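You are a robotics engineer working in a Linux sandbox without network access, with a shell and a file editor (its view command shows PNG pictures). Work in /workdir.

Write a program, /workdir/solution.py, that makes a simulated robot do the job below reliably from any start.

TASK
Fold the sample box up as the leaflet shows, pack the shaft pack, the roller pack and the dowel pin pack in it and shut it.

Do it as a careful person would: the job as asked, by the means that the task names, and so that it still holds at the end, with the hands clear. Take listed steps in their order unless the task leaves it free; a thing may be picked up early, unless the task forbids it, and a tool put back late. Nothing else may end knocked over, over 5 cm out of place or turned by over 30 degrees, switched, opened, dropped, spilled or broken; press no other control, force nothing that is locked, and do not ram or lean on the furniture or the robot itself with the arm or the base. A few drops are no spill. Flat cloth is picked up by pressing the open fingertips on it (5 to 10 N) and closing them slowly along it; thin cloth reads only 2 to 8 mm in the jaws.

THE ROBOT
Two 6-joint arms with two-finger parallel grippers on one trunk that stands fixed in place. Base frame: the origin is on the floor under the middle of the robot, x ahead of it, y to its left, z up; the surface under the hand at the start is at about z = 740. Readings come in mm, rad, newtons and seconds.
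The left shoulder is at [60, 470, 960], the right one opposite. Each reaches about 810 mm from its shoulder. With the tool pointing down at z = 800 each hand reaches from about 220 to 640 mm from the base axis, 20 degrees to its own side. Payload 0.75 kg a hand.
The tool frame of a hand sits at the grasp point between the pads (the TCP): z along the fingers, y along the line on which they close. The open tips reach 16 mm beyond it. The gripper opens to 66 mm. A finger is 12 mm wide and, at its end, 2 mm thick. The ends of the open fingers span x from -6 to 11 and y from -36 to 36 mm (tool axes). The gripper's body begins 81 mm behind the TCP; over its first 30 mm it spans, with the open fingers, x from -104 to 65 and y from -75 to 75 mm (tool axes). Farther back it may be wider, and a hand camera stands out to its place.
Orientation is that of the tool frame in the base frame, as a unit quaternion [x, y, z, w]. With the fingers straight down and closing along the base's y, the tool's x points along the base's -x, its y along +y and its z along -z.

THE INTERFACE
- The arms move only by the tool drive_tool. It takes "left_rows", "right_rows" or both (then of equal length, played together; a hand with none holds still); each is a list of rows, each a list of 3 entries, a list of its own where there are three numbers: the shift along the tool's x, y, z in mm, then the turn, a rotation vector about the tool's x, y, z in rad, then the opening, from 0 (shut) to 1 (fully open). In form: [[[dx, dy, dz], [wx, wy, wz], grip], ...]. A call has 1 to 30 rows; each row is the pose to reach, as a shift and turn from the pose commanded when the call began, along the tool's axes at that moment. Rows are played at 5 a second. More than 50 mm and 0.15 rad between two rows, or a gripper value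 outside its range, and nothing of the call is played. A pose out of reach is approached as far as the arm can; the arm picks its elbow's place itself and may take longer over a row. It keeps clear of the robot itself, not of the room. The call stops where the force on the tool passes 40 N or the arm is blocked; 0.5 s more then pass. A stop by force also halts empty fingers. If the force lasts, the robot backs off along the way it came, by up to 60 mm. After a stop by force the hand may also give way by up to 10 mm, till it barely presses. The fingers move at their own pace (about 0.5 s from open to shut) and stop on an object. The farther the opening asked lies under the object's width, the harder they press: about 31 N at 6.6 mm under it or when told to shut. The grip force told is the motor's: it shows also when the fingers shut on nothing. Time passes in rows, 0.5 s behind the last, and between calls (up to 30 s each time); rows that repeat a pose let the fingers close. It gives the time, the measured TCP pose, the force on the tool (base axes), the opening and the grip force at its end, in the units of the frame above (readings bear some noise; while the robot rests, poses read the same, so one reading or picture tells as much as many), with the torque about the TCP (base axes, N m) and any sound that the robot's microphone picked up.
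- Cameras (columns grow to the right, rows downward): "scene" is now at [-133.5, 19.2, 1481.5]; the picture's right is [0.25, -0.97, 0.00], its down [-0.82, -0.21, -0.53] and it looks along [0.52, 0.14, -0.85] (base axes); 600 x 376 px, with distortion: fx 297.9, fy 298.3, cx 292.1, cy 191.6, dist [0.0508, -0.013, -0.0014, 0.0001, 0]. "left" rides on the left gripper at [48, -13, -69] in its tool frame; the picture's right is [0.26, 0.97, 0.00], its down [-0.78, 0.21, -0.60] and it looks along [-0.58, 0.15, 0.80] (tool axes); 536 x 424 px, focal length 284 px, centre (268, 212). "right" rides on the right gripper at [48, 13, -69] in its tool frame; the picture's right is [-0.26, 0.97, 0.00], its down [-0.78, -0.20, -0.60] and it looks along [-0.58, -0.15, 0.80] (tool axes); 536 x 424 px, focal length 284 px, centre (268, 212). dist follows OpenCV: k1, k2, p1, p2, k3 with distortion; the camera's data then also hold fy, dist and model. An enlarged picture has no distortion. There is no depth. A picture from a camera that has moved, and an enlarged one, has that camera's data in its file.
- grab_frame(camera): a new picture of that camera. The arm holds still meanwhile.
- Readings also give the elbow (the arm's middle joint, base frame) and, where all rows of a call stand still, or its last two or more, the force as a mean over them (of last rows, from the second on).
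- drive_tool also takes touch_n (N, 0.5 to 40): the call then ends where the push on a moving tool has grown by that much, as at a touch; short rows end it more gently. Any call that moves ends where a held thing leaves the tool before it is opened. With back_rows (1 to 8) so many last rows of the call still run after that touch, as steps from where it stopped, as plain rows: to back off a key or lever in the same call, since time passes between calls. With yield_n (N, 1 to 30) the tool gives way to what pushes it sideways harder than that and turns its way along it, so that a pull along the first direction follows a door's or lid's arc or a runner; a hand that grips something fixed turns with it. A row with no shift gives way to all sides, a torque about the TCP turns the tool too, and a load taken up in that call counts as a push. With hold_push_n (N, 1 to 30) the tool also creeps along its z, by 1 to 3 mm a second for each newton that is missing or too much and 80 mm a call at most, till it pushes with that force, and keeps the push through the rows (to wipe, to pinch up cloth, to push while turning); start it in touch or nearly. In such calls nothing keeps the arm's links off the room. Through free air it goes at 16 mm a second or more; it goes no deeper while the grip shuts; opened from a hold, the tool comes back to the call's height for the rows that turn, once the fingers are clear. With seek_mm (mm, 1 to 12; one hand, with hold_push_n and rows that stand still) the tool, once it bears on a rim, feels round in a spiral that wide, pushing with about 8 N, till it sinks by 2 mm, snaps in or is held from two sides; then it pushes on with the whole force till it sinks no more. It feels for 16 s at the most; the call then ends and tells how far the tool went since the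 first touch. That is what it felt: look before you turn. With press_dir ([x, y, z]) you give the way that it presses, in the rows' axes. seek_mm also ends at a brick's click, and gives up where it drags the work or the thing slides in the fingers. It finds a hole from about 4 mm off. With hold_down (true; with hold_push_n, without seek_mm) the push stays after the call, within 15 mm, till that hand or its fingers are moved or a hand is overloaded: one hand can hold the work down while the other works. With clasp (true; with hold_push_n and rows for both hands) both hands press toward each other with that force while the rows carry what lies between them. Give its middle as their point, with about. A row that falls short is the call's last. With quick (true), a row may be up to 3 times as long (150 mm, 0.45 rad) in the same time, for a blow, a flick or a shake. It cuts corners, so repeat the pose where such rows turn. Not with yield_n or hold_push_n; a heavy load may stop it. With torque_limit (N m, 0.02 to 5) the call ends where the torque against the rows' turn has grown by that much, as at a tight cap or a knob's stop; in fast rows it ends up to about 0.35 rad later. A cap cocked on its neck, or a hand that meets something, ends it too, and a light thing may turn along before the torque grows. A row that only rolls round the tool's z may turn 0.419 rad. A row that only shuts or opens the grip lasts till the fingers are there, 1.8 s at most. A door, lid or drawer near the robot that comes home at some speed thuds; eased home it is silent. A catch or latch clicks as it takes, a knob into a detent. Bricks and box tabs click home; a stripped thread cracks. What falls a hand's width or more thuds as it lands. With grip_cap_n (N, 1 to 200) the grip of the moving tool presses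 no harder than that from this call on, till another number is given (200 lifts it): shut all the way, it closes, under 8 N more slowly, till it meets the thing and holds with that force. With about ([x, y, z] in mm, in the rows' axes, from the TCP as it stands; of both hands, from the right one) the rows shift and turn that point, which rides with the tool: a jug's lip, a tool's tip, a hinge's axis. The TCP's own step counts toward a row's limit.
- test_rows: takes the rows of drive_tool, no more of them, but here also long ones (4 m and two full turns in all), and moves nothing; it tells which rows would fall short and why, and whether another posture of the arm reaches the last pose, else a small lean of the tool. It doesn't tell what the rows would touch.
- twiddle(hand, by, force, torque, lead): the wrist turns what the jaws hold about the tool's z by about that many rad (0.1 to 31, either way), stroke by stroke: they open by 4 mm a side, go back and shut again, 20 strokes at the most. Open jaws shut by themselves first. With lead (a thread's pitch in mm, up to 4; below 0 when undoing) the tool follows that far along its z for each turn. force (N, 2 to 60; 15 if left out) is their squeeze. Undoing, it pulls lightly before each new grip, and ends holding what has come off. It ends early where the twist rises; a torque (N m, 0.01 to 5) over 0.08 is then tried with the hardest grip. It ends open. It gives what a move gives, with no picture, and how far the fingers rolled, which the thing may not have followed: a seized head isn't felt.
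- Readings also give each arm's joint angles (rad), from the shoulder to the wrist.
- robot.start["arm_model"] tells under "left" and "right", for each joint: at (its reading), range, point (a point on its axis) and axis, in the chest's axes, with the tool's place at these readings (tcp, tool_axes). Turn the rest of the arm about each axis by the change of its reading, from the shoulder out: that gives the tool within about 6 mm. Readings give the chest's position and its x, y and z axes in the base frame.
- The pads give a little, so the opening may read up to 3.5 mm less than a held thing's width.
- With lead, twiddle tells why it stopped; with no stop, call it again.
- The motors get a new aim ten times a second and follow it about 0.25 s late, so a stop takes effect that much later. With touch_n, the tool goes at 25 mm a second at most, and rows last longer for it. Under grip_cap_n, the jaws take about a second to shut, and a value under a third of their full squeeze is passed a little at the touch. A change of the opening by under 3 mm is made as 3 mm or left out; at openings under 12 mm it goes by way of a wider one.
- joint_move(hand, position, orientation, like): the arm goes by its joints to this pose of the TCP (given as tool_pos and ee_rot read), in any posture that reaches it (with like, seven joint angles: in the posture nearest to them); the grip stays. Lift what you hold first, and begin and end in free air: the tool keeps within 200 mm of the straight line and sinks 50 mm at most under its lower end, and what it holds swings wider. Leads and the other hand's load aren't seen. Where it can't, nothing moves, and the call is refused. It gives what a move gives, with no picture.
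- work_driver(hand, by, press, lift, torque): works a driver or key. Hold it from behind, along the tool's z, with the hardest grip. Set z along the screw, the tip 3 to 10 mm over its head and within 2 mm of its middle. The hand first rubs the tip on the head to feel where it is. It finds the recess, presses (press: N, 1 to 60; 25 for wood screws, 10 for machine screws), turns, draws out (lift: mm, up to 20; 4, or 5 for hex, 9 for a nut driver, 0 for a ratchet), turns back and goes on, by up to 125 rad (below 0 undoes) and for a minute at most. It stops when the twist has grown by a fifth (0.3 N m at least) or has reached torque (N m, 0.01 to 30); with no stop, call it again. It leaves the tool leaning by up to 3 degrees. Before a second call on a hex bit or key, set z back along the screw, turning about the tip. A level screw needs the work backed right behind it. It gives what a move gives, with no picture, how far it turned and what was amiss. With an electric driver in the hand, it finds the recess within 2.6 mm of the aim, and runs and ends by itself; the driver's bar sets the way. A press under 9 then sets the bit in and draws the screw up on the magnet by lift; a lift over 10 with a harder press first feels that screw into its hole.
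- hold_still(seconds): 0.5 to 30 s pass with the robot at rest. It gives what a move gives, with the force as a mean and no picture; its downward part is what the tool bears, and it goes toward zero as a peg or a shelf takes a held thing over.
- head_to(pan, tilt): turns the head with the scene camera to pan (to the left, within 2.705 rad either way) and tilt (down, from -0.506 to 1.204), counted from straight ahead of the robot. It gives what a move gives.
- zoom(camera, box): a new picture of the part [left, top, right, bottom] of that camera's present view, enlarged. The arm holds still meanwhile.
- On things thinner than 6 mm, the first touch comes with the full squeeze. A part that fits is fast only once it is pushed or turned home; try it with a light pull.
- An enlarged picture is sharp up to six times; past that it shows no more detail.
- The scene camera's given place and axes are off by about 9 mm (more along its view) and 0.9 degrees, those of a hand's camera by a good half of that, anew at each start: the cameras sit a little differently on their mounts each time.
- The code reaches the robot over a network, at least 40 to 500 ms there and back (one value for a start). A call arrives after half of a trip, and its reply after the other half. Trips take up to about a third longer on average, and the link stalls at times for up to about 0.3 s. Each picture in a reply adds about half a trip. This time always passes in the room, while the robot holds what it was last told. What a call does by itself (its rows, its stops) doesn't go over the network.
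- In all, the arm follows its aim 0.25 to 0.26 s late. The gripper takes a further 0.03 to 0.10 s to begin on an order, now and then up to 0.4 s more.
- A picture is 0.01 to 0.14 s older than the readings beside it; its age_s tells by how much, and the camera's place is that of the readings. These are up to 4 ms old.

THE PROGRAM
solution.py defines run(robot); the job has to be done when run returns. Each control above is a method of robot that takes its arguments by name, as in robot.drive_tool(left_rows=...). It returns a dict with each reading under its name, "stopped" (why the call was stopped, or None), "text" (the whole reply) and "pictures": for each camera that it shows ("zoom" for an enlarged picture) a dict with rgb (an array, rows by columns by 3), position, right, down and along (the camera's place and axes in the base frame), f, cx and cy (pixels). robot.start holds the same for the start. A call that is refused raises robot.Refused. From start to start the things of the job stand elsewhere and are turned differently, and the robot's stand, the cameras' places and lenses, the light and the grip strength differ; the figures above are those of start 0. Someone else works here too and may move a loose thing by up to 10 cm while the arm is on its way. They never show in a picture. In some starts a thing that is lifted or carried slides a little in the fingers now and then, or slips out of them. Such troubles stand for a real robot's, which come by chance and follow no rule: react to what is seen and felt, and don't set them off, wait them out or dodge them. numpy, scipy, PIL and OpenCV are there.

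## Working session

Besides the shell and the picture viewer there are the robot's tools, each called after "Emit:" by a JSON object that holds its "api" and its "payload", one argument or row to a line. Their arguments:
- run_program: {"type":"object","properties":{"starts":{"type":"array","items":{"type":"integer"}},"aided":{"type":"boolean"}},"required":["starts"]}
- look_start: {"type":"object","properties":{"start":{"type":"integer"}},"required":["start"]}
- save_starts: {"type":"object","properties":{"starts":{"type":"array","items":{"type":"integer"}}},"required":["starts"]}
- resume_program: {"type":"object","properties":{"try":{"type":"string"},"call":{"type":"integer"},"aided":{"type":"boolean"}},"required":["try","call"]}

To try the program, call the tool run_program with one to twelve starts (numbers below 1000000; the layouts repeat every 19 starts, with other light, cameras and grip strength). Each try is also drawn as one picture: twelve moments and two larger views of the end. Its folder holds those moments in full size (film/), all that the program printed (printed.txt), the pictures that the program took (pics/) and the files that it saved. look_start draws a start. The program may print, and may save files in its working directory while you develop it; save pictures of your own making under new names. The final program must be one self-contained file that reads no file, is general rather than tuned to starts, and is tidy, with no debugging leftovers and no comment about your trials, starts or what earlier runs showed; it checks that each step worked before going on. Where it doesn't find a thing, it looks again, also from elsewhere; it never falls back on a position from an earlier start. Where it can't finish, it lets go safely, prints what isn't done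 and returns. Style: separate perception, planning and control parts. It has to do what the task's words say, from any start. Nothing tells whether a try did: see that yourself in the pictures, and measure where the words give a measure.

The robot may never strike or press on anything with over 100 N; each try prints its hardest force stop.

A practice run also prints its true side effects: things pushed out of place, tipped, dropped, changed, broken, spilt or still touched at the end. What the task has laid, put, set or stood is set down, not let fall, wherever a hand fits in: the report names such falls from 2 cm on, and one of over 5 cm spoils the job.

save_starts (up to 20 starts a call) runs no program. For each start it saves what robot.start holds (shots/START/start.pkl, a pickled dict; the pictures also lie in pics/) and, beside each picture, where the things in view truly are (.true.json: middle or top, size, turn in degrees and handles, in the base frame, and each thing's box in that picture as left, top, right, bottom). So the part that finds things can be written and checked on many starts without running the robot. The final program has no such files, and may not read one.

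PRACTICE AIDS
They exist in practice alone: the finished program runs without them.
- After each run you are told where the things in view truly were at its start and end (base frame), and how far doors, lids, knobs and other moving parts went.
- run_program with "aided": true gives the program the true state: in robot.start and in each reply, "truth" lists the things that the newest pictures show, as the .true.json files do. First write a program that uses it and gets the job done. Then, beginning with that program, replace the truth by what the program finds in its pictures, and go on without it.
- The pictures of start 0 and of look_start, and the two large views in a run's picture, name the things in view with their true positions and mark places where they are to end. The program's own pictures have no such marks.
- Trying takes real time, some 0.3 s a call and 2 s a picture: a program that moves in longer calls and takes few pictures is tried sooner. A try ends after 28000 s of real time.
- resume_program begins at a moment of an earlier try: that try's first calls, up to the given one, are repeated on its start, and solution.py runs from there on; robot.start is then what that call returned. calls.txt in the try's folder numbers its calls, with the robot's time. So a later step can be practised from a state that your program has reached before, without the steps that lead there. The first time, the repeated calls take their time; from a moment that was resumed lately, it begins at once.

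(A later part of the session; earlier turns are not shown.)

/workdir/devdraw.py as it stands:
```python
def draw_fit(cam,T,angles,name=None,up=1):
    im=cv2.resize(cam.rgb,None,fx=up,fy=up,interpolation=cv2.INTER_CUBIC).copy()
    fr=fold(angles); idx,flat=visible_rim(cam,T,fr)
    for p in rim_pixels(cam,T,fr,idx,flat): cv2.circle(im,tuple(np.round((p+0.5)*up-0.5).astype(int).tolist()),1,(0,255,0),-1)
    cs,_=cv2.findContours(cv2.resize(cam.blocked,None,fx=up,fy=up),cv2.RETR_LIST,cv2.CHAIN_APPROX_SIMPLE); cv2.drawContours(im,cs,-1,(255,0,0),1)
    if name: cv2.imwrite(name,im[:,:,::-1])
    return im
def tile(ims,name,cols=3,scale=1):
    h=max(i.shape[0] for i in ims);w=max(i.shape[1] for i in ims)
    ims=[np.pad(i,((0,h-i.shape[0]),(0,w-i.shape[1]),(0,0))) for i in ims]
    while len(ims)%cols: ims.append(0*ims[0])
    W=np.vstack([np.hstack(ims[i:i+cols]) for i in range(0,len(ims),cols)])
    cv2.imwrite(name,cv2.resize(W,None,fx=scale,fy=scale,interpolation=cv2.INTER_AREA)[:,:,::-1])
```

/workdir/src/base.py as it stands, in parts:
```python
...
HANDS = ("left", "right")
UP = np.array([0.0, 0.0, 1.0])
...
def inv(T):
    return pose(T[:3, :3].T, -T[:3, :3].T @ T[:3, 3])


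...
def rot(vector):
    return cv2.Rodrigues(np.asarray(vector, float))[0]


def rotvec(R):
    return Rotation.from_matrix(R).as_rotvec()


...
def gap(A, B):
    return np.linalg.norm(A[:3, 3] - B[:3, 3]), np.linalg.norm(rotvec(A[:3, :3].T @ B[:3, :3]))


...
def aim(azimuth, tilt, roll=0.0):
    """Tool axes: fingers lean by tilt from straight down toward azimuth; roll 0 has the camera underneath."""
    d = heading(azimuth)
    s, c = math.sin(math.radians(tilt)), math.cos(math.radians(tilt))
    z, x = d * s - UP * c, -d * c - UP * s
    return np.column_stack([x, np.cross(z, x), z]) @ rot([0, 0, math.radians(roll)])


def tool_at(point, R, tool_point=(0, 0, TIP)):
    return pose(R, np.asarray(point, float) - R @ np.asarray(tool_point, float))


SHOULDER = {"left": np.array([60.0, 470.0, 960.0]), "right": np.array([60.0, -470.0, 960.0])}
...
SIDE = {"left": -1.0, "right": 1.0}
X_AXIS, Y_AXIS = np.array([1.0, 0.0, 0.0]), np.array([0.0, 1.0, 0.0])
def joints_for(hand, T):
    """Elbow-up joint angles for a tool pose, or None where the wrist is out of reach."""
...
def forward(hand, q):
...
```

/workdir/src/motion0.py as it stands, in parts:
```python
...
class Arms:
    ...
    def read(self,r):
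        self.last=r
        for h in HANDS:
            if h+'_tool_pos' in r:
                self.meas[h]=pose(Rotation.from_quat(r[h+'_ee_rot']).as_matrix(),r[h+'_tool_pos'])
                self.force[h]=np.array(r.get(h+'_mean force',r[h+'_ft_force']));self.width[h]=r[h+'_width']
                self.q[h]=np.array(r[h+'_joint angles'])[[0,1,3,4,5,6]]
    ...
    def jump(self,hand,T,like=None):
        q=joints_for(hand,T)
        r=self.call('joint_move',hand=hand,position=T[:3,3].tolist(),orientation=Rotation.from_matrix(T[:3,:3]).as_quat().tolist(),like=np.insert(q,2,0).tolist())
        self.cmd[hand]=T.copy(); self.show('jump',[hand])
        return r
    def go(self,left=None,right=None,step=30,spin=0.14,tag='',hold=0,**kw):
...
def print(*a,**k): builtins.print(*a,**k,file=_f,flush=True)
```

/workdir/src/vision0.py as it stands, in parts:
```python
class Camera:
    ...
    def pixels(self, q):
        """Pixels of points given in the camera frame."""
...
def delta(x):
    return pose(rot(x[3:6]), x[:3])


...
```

View /tmp/a.png

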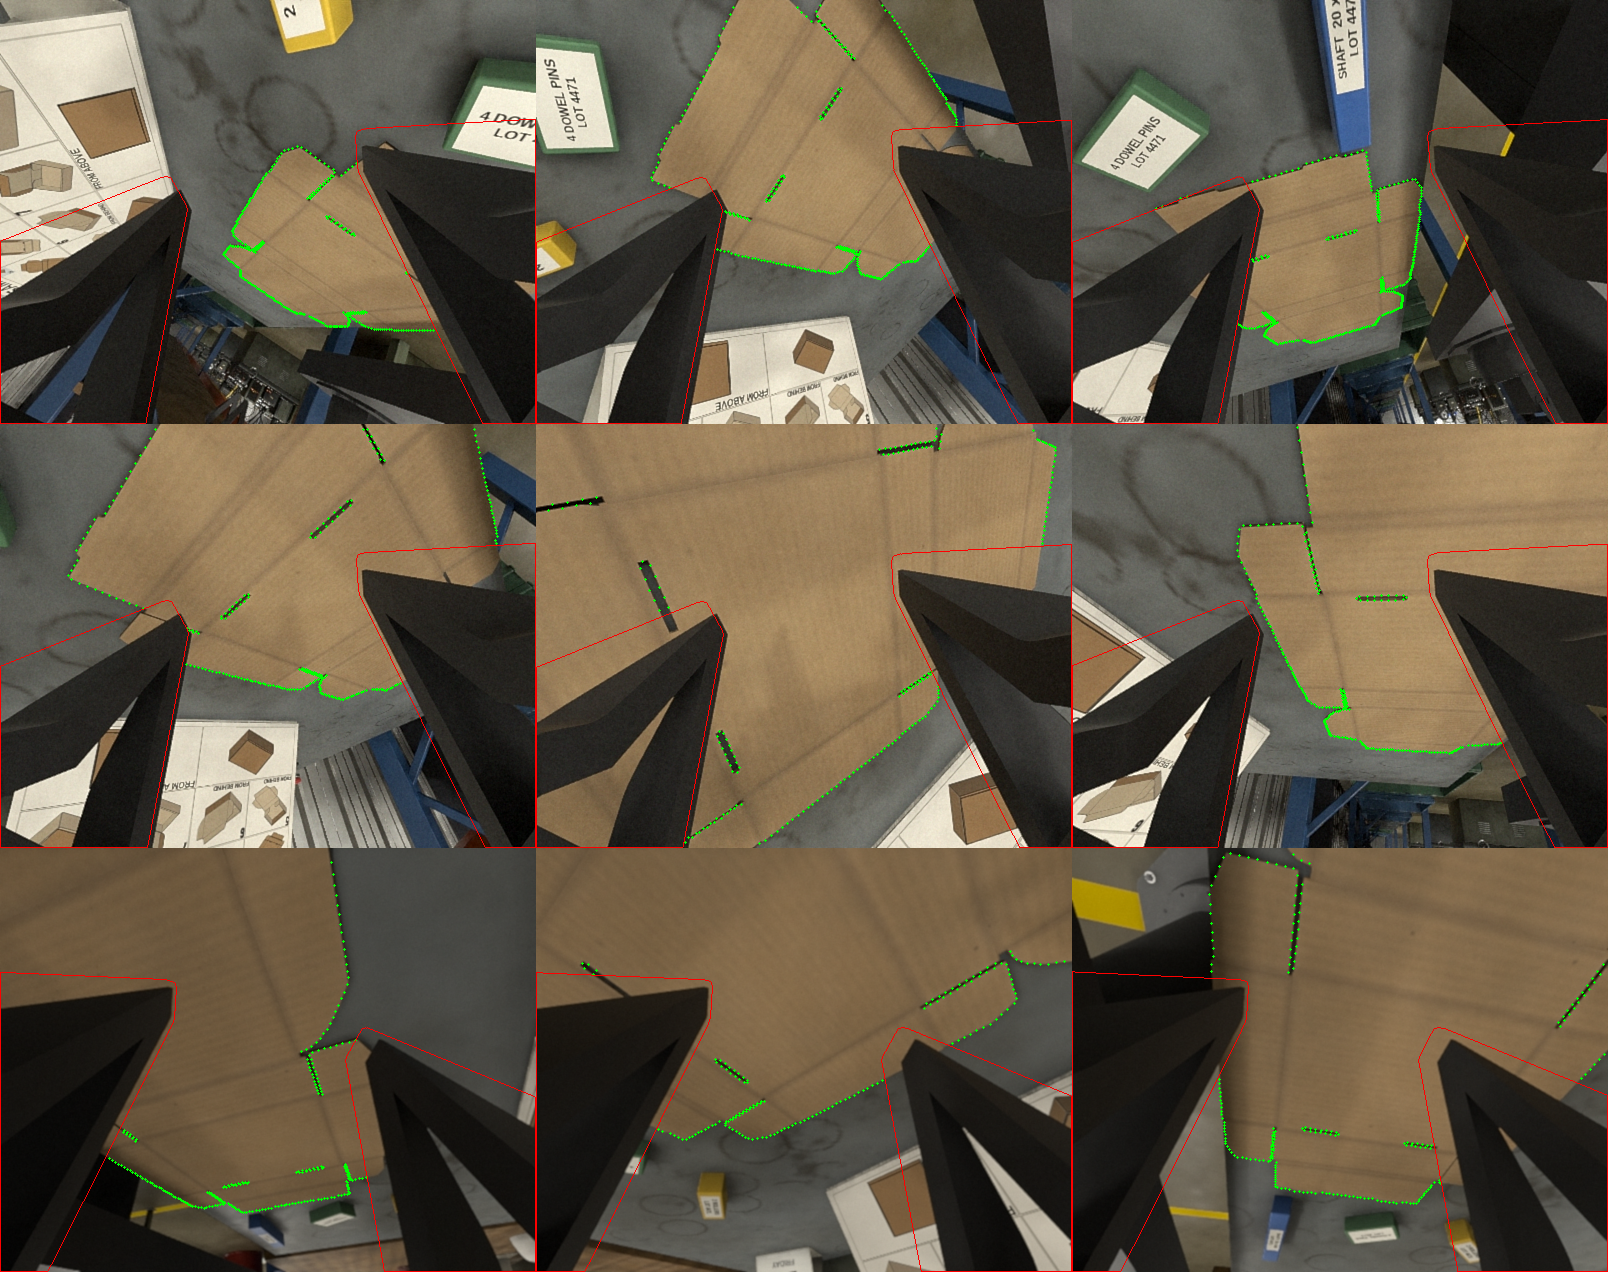

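```bash
cd /workdir; cat > t2.py <<'E'
import pickle,time,sys
for f in ('src/base.py','src/model.py','src/vision0.py','devdraw.py'): exec(open(f).read())
from scipy.optimize import least_squares
np.set_printoptions(suppress=True,linewidth=200,precision=2)
def chain(hand,q):
    s=SIDE[hand]
    R=rot(UP*s*q[0]); ax=[UP*s,R[:,1]]; pts=[SHOULDER[hand]]*2
    R=R@rot(Y_AXIS*q[1]); el=SHOULDER[hand]+R@np.array([59.5,0,300.]); ax.append(R[:,1]);pts.append(el)
    R=R@rot(Y_AXIS*q[2]); w=el+R[:,2]*300; ax.append(s*R[:,2]);pts.append(w)
    R=R@rot(UP*s*q[3]); ax.append(R[:,1]);pts.append(w)
    R=R@rot(Y_AXIS*q[4]); ax.append(s*R[:,2]);pts.append(w)
    R=R@rot(UP*s*q[5])
    masses=[(1,0.8,(SHOULDER[hand]+2*el)/3),(2,0.32,el+(w-el)*0.35),(3,0.41,el+(w-el)*0.84),(4,0.115,w+R[:,2]*47),(5,0.62,w+R@np.array([-12,0,100.]))]
    tau=np.array([sum(np.cross(c-pts[j],[0,0,-9.81*m])@ax[j] for k,m,c in masses if k>=j) for j in range(6)])/1000
    return tau
for s in (14,7):
  out=pickle.load(open(f'cal{s}.pkl','rb'))
  for h in HANDS:
    D=[o for o in out if o[0]==h and o[6]['score']>0.45]
    taus=np.array([chain(h,o[3]) for o in D])
    print(s,h,'fk err',np.round(np.mean([gap(forward(h,o[3])[0],o[2]) for o in D],0),3),'tau rng',taus.min(0),taus.max(0))
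    def pred(p,o,tau,mode):
        dq=p[:6].copy()
        if mode>=1: dq+=p[12:18]*tau
        if mode>=2: dq+=p[18:24]*np.tanh(tau/0.02)
        if mode>=3: dq+=p[24:30]*(joints_for(h,o[1])-o[3])*10 if abs(joints_for(h,o[1])-o[3]).max()<0.2 else 0
        return forward(h,o[3]+dq)[0]@inv(forward(h,o[3])[0])@o[2]@o[5]@delta(p[6:12])
    for mode in (0,1,2,3):
        sp=np.array([.05]*6+[4]*3+[.008]*3+[.01,.005,.005,.05,.05,.05]+[.02]*6+[0.1]*6)
        def errs(p):
            E=[]
            for o,tau in zip(D,taus):
                d=inv(o[4])@pred(p,o,tau,mode); E.append(np.r_[d[:3,3],rotvec(d[:3,:3])])
            return np.array(E)
        W=[np.linalg.cholesky(np.linalg.inv(o[6]['cov']+np.diag([.5,.5,.5,.002,.002,.002])**2)).T for o in D]
        r=least_squares(lambda z:np.r_[np.concatenate([w@e for w,e in zip(W,errs(z*sp))]),z],np.zeros(30),loss='soft_l1')
        p=r.x*sp;E=errs(p)
        print('  mode',mode,'cost %.0f'%r.cost,'med|e|',np.median(abs(E[:,:3]),0),np.degrees(np.median(abs(E[:,3:]),0)),'off',np.degrees(p[:6]),'mnt',p[6:9],np.degrees(p[9:12]))
        if mode>=2: print('      c',np.degrees(p[12:18]),'b',np.degrees(p[18:24]),'f',p[24:30]*10)
E
python3 t2.py
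```

```text
14 left fk err [0.42 0.  ] tau rng [ 0.    2.86  2.63 -0.18 -0.16 -0.03] [0.   9.16 3.37 0.05 0.23 0.04]
  mode 0 cost 94 med|e| [1.13 1.53 0.9 ] [0.16 0.13 0.1 ] off [-0.62  0.43 -0.89  0.61  2.25  0.16] mnt [ 0.49 -1.97  7.03] [ 0.17 -0.58 -0.34]
  mode 1 cost 70 med|e| [1.26 1.15 0.79] [0.14 0.13 0.07] off [-0.71  1.46 -1.09  0.66  2.21  0.03] mnt [-0.29 -1.52  5.89] [ 0.16 -0.43 -0.29]
  mode 2 cost 66 med|e| [1.15 1.   0.94] [0.16 0.13 0.12] off [-0.72  1.28 -1.13  0.66  2.25  0.03] mnt [-0.31 -1.47  6.01] [ 0.12 -0.41 -0.27]
      c [-0.   -0.12  0.08 -0.75 -1.75  0.43] b [ 0.    0.19 -0.17  0.09  0.21  0.16] f [0. 0. 0. 0. 0. 0.]
  mode 3 cost 66 med|e| [1.15 0.89 0.8 ] [0.16 0.12 0.12] off [-0.73  1.28 -1.14  0.67  2.25  0.02] mnt [-0.35 -1.46  6.09] [ 0.12 -0.41 -0.26]
      c [-0.   -0.12  0.09 -0.63 -1.83  0.5 ] b [ 0.    0.19 -0.17  0.09  0.22  0.16] f [ 0.01  0.03  0.03  0.14  0.03 -0.02]
14 right fk err [0.44 0.  ] tau rng [ 0.    5.24  2.96 -0.31 -0.12 -0.04] [0.   9.35 3.78 0.06 0.34 0.04]
  mode 0 cost 94 med|e| [0.44 0.39 0.7 ] [0.1  0.07 0.06] off [-0.8  -0.08 -0.17  2.12  0.83  1.43] mnt [-2.99 -1.75 -6.84] [ 0.35 -0.11  0.  ]
  mode 1 cost 91 med|e| [0.46 0.51 0.59] [0.07 0.06 0.07] off [-0.82  0.21 -0.71  2.16  0.83  1.41] mnt [-2.96 -1.79 -6.66] [ 0.36 -0.13 -0.02]
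  mode 2 cost 91 med|e| [0.45 0.52 0.6 ] [0.07 0.07 0.06] off [-0.82  0.18 -0.62  2.17  0.83  1.4 ] mnt [-2.94 -1.8  -6.63] [ 0.36 -0.13 -0.02]
      c [ 0.   -0.04  0.16  0.    0.05  0.81] b [-0.    0.03 -0.1   0.01  0.02  0.03] f [0. 0. 0. 0. 0. 0.]
  mode 3 cost 90 med|e| [0.4  0.44 0.53] [0.06 0.05 0.06] off [-0.82  0.09 -0.53  2.19  0.85  1.38] mnt [-2.98 -1.85 -6.56] [ 0.36 -0.15 -0.03]
      c [ 0.   -0.03  0.13  0.03  0.15  0.41] b [ 0.    0.01 -0.08  0.01 -0.    0.07] f [ 0.08 -0.02 -0.01 -0.07  0.13  0.18]
7 left fk err [0.41 0.  ] tau rng [ 0.    2.56  2.57 -0.28 -0.2  -0.04] [0.   8.91 3.4  0.04 0.35 0.03]
  mode 0 cost 46 med|e| [1.11 0.53 0.58] [0.12 0.13 0.06] off [ 0.05  0.23 -0.55 -0.87  1.4  -2.91] mnt [ 5.09  0.19 -3.64] [ 0.05 -0.08 -0.02]
  mode 1 cost 40 med|e| [0.93 0.64 0.38] [0.12 0.14 0.05] off [ 0.05  0.6  -0.72 -0.88  1.35 -2.92] mnt [ 5.    0.5  -4.18] [ 0.05 -0.04  0.01]
  mode 2 cost 39 med|e| [0.95 0.65 0.4 ] [0.12 0.13 0.06] off [ 0.05  0.52 -0.63 -0.88  1.35 -2.91] mnt [ 5.    0.49 -4.14] [ 0.04 -0.04  0.01]
      c [-0.   -0.04  0.05 -0.6  -0.21  0.12] b [ 0.    0.08 -0.1   0.03  0.06  0.08] f [0. 0. 0. 0. 0. 0.]
  mode 3 cost 37 med|e| [1.02 0.61 0.5 ] [0.13 0.11 0.05] off [ 0.06  0.52 -0.71 -0.89  1.37 -2.89] mnt [ 5.13  0.4  -4.16] [ 0.04 -0.04  0.  ]
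      c [-0.   -0.05  0.08 -0.87 -0.12  0.1 ] b [ 0.    0.08 -0.11  0.05  0.03  0.09] f [-0.16 -0.07 -0.05 -0.12 -0.18 -0.07]
7 right fk err [0.54 0.  ] tau rng [ 0.    5.28  2.98 -0.32 -0.11 -0.04] [0.   9.42 3.8  0.16 0.34 0.04]
  mode 0 cost 82 med|e| [0.64 0.72 0.65] [0.17 0.09 0.08] off [-0.09  0.37 -0.66 -0.36  1.22  3.8 ] mnt [-1.85 -0.49  2.87] [0.31 0.13 0.23]
  mode 1 cost 76 med|e| [0.59 0.65 0.62] [0.13 0.08 0.06] off [-0.09  1.02 -0.74 -0.34  1.27  3.8 ] mnt [-1.83 -0.26  2.31] [0.28 0.11 0.2 ]
  mode 2 cost 76 med|e| [0.56 0.63 0.61] [0.13 0.08 0.07] off [-0.1   0.88 -0.65 -0.34  1.25  3.8 ] mnt [-1.79 -0.29  2.36] [0.28 0.11 0.2 ]
      c [ 0.   -0.06 -0.03 -0.14 -0.07  0.43] b [-0.    0.14 -0.1  -0.    0.06  0.07] f [0. 0. 0. 0. 0. 0.]
  mode 3 cost 74 med|e| [0.54 0.53 0.58] [0.12 0.07 0.08] off [-0.11  0.77 -0.55 -0.33  1.22  3.79] mnt [-1.75 -0.2   2.44] [0.28 0.11 0.2 ]
      c [ 0.   -0.05 -0.04 -0.11  0.03  0.39] b [ 0.    0.12 -0.09  0.01  0.05  0.09] f [-0.11 -0.01  0.07  0.04  0.18  0.04]
```

```bash
cd /workdir
cat > exp.py <<'E'
def run(robot):
    A=Arms(robot)
    rng=np.random.default_rng(2); data=[]
    T0={'left':tool_at([380,200,830],aim(-40,10)),'right':tool_at([380,-120,830],aim(50,25,-40))}
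    for h in HANDS: A.jump(h,T0[h])
    cur={h:np.zeros(6) for h in HANDS}
    for k in range(70):
        for h in HANDS:
            amp=rng.choice([0.003,0.01,0.03,0.06])
            cur[h]=np.clip(cur[h]*0.9+rng.normal(size=6)*amp*[1,1,1,2,2,2],-0.12,0.12)
        tg={h:forward(h,joints_for(h,T0[h])+cur[h])[0] for h in HANDS}
        hold=int(rng.choice([0,0,2]))
        r=A.go(left=tg['left'],right=tg['right'],hold=hold,step=rng.choice([5,15,40]))
        data.append(({h:A.cmd[h].copy() for h in HANDS},{h:A.meas[h].copy() for h in HANDS},dict(r),hold))
    pickle.dump(data,open('data.pkl','wb'))
E
cat src/base.py src/motion0.py exp.py > solution.py
```

```text
(no output)
```

Emit:
{"api": "run_program", "payload": {
  "starts": [14,7]
}}

```text
start 14: the program ran to its end; ended at 101 s after 72 calls; force stops 0; side effects: none; picture: runs/010_start14/film.png
truly, at the start (base frame, mm): sample box middle [381.0, 134.0, 741.0], turned 1.0 degrees; shaft pack middle [302.0, -165.0, 752.0], turned -91.0 degrees; sample box inside top [381.0, 136.0, 743.0], turned 1.0 degrees; roller pack middle [577.0, -126.0, 754.0], turned -45.0 degrees; dowel pin pack middle [434.0, -125.0, 750.0], turned -151.0 degrees; sample box left side middle [258.0, 133.0, 741.0], turned to 0.0 degrees (shut 90.0, open 0.0); sample box front wall middle [382.0, 26.0, 741.0], turned to -0.0 degrees (shut 90.0, open 0.0); sample box back wall middle [380.0, 243.0, 741.0], turned to -0.0 degrees (shut 90.0, open 0.0); sample box left front ear middle [259.0, 26.0, 741.0], turned to -0.0 degrees (shut 90.0, open 0.0); sample box left back ear middle [257.0, 241.0, 741.0], turned to 0.0 degrees (shut 90.0, open 0.0); sample box wall top middle [382.0, -4.0, 741.0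], turned to -0.0 degrees (shut 90.0, open 0.0); sample box inner wall middle [383.0, -33.0, 741.0], turned to -0.0 degrees (shut 90.0, open 0.0); sample box right side middle [504.0, 136.0, 741.0], turned to 0.0 degrees (shut 90.0, open 0.0); sample box right front ear middle [505.0, 28.0, 741.0], turned to -0.0 degrees (shut 90.0, open 0.0); sample box right back ear middle [503.0, 243.0, 741.0], turned to 0.0 degrees (shut 90.0, open 0.0); sample box lid middle [379.0, 346.0, 741.0], turned to 0.0 degrees (shut 90.0, open 0.0)
truly, at the end (base frame, mm): sample box middle [381.0, 134.0, 741.0], turned 1.0 degrees; shaft pack middle [300.0, -163.0, 752.0], turned -91.0 degrees; sample box inside top [381.0, 136.0, 743.0], turned 1.0 degrees; roller pack middle [577.0, -126.0, 754.0], turned -45.0 degrees; dowel pin pack middle [434.0, -125.0, 750.0], turned -151.0 degrees; sample box back wall middle [380.0, 243.0, 741.0], turned to -0.0 degrees (shut 90.0, open 0.0); sample box left back ear middle [257.0, 241.0, 741.0], turned to 0.0 degrees (shut 90.0, open 0.0); sample box left side middle [258.0, 133.0, 741.0], turned to 0.0 degrees (shut 90.0, open 0.0); sample box inner wall middle [383.0, -33.0, 741.0], turned to -0.0 degrees (shut 90.0, open 0.0); sample box wall top middle [382.0, -4.0, 741.0], turned to -0.0 degrees (shut 90.0, open 0.0); sample box lid middle [379.0, 346.0, 741.0], turned to 0.0 degrees (shut 90.0, open 0.0); sample box front wall middle [382.0, 26.0, 741.0], turned to -0.0 degrees (shut 90.0, open 0.0); sample box left lid wing middle [266.0, 348.0, 741.0], turned to 0.0 degrees (shut 90.0, open 0.0); sample box right back ear middle [503.0, 243.0, 741.0], turned to 0.0 degrees (shut 90.0, open 0.0); sample box right side middle [504.0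, 136.0, 741.0], turned to 0.0 degrees (shut 90.0, open 0.0); sample box left front ear middle [259.0, 26.0, 741.0], turned to -0.0 degrees (shut 90.0, open 0.0)
truly, parts that move: sample box left side turns from 90 (shut) to 0 (open) degrees: 0 at the start, 0 to 0 on the way, 0 at the end; sample box front wall turns from 90 (shut) to 0 (open) degrees: -0 at the start, -0 to -0 on the way, -0 at the end; sample box back wall turns from 90 (shut) to 0 (open) degrees: -0 at the start, -0 to -0 on the way, -0 at the end; sample box left front ear turns from 90 (shut) to 0 (open) degrees: -0 at the start, -0 to -0 on the way, -0 at the end; sample box left back ear turns from 90 (shut) to 0 (open) degrees: 0 at the start, 0 to 0 on the way, 0 at the end; sample box wall top turns from 90 (shut) to 0 (open) degrees: -0 at the start, -0 to -0 on the way, -0 at the end; sample box inner wall turns from 90 (shut) to 0 (open) degrees: -0 at the start, -0 to -0 on the way, -0 at the end; sample box right side turns from 90 (shut) to 0 (open) degrees: 0 at the start, 0 to 0 on the way, 0 at the end

start 7: the program ran to its end; ended at 115 s after 72 calls; force stops 0; side effects: none; picture: runs/010_start7/film.png
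truly, at the start (base frame, mm): sample box middle [375.0, 147.0, 741.0], turned 2.0 degrees; shaft pack middle [523.0, -166.0, 752.0], turned -11.0 degrees; sample box inside top [375.0, 149.0, 743.0], turned 2.0 degrees; roller pack middle [375.0, -222.0, 754.0], turned -45.0 degrees; dowel pin pack middle [537.0, -327.0, 750.0], turned 166.0 degrees; sample box left side middle [252.0, 143.0, 741.0], turned to 0.0 degrees (shut 90.0, open 0.0); sample box front wall middle [379.0, 39.0, 741.0], turned to -0.0 degrees (shut 90.0, open 0.0); sample box back wall middle [372.0, 255.0, 741.0], turned to -0.0 degrees (shut 90.0, open 0.0); sample box left front ear middle [256.0, 36.0, 741.0], turned to -0.0 degrees (shut 90.0, open 0.0); sample box left back ear middle [249.0, 251.0, 741.0], turned to 0.0 degrees (shut 90.0, open 0.0); sample box wall top middle [379.0, 9.0, 741.0], turned to -0.0 degrees (shut 90.0, open 0.0); sample box inner wall middle [380.0, -20.0, 741.0], turned to -0.0 degrees (shut 90.0, open 0.0); sample box right side middle [498.0, 151.0, 741.0], turned to 0.0 degrees (shut 90.0, open 0.0); sample box right front ear middle [501.0, 43.0, 741.0], turned to -0.0 degrees (shut 90.0, open 0.0); sample box right back ear middle [495.0, 258.0, 741.0], turned to 0.0 degrees (shut 90.0, open 0.0); sample box lid middle [369.0, 358.0, 741.0], turned to 0.0 degrees (shut 90.0, open 0.0)
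truly, at the end (base frame, mm): sample box middle [375.0, 147.0, 741.0], turned 2.0 degrees; shaft pack middle [523.0, -166.0, 752.0], turned -11.0 degrees; sample box inside top [375.0, 149.0, 743.0], turned 2.0 degrees; roller pack middle [375.0, -222.0, 754.0], turned -45.0 degrees; dowel pin pack middle [537.0, -327.0, 750.0], turned 166.0 degrees; sample box back wall middle [372.0, 255.0, 741.0], turned to -0.0 degrees (shut 90.0, open 0.0); sample box left side middle [252.0, 143.0, 741.0], turned to 0.0 degrees (shut 90.0, open 0.0); sample box left back ear middle [249.0, 251.0, 741.0], turned to 0.0 degrees (shut 90.0, open 0.0); sample box inner wall middle [380.0, -20.0, 741.0], turned to -0.0 degrees (shut 90.0, open 0.0); sample box wall top middle [379.0, 9.0, 741.0], turned to -0.0 degrees (shut 90.0, open 0.0); sample box front wall middle [379.0, 39.0, 741.0], turned to -0.0 degrees (shut 90.0, open 0.0); sample box lid middle [369.0, 358.0, 741.0], turned to 0.0 degrees (shut 90.0, open 0.0); sample box right side middle [498.0, 151.0, 741.0], turned to 0.0 degrees (shut 90.0, open 0.0); sample box right back ear middle [495.0, 258.0, 741.0], turned to 0.0 degrees (shut 90.0, open 0.0); sample box left front ear middle [256.0, 36.0, 741.0], turned to -0.0 degrees (shut 90.0, open 0.0); sample box left lid wing middle [257.0, 358.0, 741.0], turned to 0.0 degrees (shut 90.0, open 0.0)
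truly, parts that move: sample box left side turns from 90 (shut) to 0 (open) degrees: 0 at the start, 0 to 0 on the way, 0 at the end; sample box front wall turns from 90 (shut) to 0 (open) degrees: -0 at the start, -0 to -0 on the way, -0 at the end; sample box back wall turns from 90 (shut) to 0 (open) degrees: -0 at the start, -0 to -0 on the way, -0 at the end; sample box left front ear turns from 90 (shut) to 0 (open) degrees: -0 at the start, -0 to -0 on the way, -0 at the end; sample box left back ear turns from 90 (shut) to 0 (open) degrees: 0 at the start, 0 to 0 on the way, 0 at the end; sample box wall top turns from 90 (shut) to 0 (open) degrees: -0 at the start, -0 to -0 on the way, -0 at the end; sample box inner wall turns from 90 (shut) to 0 (open) degrees: -0 at the start, -0 to -0 on the way, -0 at the end; sample box right side turns from 90 (shut) to 0 (open) degrees: 0 at the start, 0 to 0 on the way, 0 at the end
```

```bash
cd /workdir; cat > t3.py <<'E'
import pickle,glob
exec(open('src/base.py').read())
np.set_printoptions(suppress=True,linewidth=200,precision=2)
ims=[]
for f in sorted(glob.glob('runs/010*/data.pkl')):
  D=pickle.load(open(f,'rb'))
  for h in HANDS:
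    qc=np.array([joints_for(h,d[0][h]) for d in D]);qm=np.array([joints_for(h,d[1][h]) for d in D])
    e=np.degrees(qm-qc)[1:];mv=np.degrees(np.diff(qc,axis=0));mm=np.degrees(np.diff(qm,axis=0))
    row=[]
    for j in range(6):
        im=np.full((200,260,3),255,np.uint8);cv2.line(im,(0,100),(260,100),(200,200,200));cv2.line(im,(130,0),(130,200),(200,200,200));cv2.rectangle(im,(0,0),(259,199),(0,0,0))
        for a,b,d in zip(mm[:,j],e[:,j],D[1:]): cv2.circle(im,(int(130+a*30),int(100-b*60)),2,(0,0,255) if d[3] else (255,0,0),-1)
        row.append(im)
    ims.append(np.hstack(row))
    up=np.array([np.median(e[mm[:,j]>0.4,j]) for j in range(6)]);dn=np.array([np.median(e[mm[:,j]<-0.4,j]) for j in range(6)])
    print(f,h,'bias',(up+dn)/2,'fric',(dn-up)/2)
cv2.imwrite('/tmp/a.png',np.vstack(ims))
E
python3 t3.py
```

```text
runs/010_start14/data.pkl left bias [ 0.05  0.89  0.51 -0.03 -0.1   0.11] fric [0.12 0.74 0.41 0.18 0.16 0.08]
runs/010_start14/data.pkl right bias [ 0.    1.01  0.31 -0.09  0.15  0.01] fric [0.12 0.76 0.42 0.12 0.23 0.01]
runs/010_start7/data.pkl left bias [ 0.02  0.91  0.45 -0.02 -0.02  0.15] fric [0.12 0.71 0.41 0.17 0.17 0.16]
runs/010_start7/data.pkl right bias [ 0.02  0.99  0.4  -0.07  0.07 -0.04] fric [0.1  0.71 0.32 0.1  0.15 0.02]
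```

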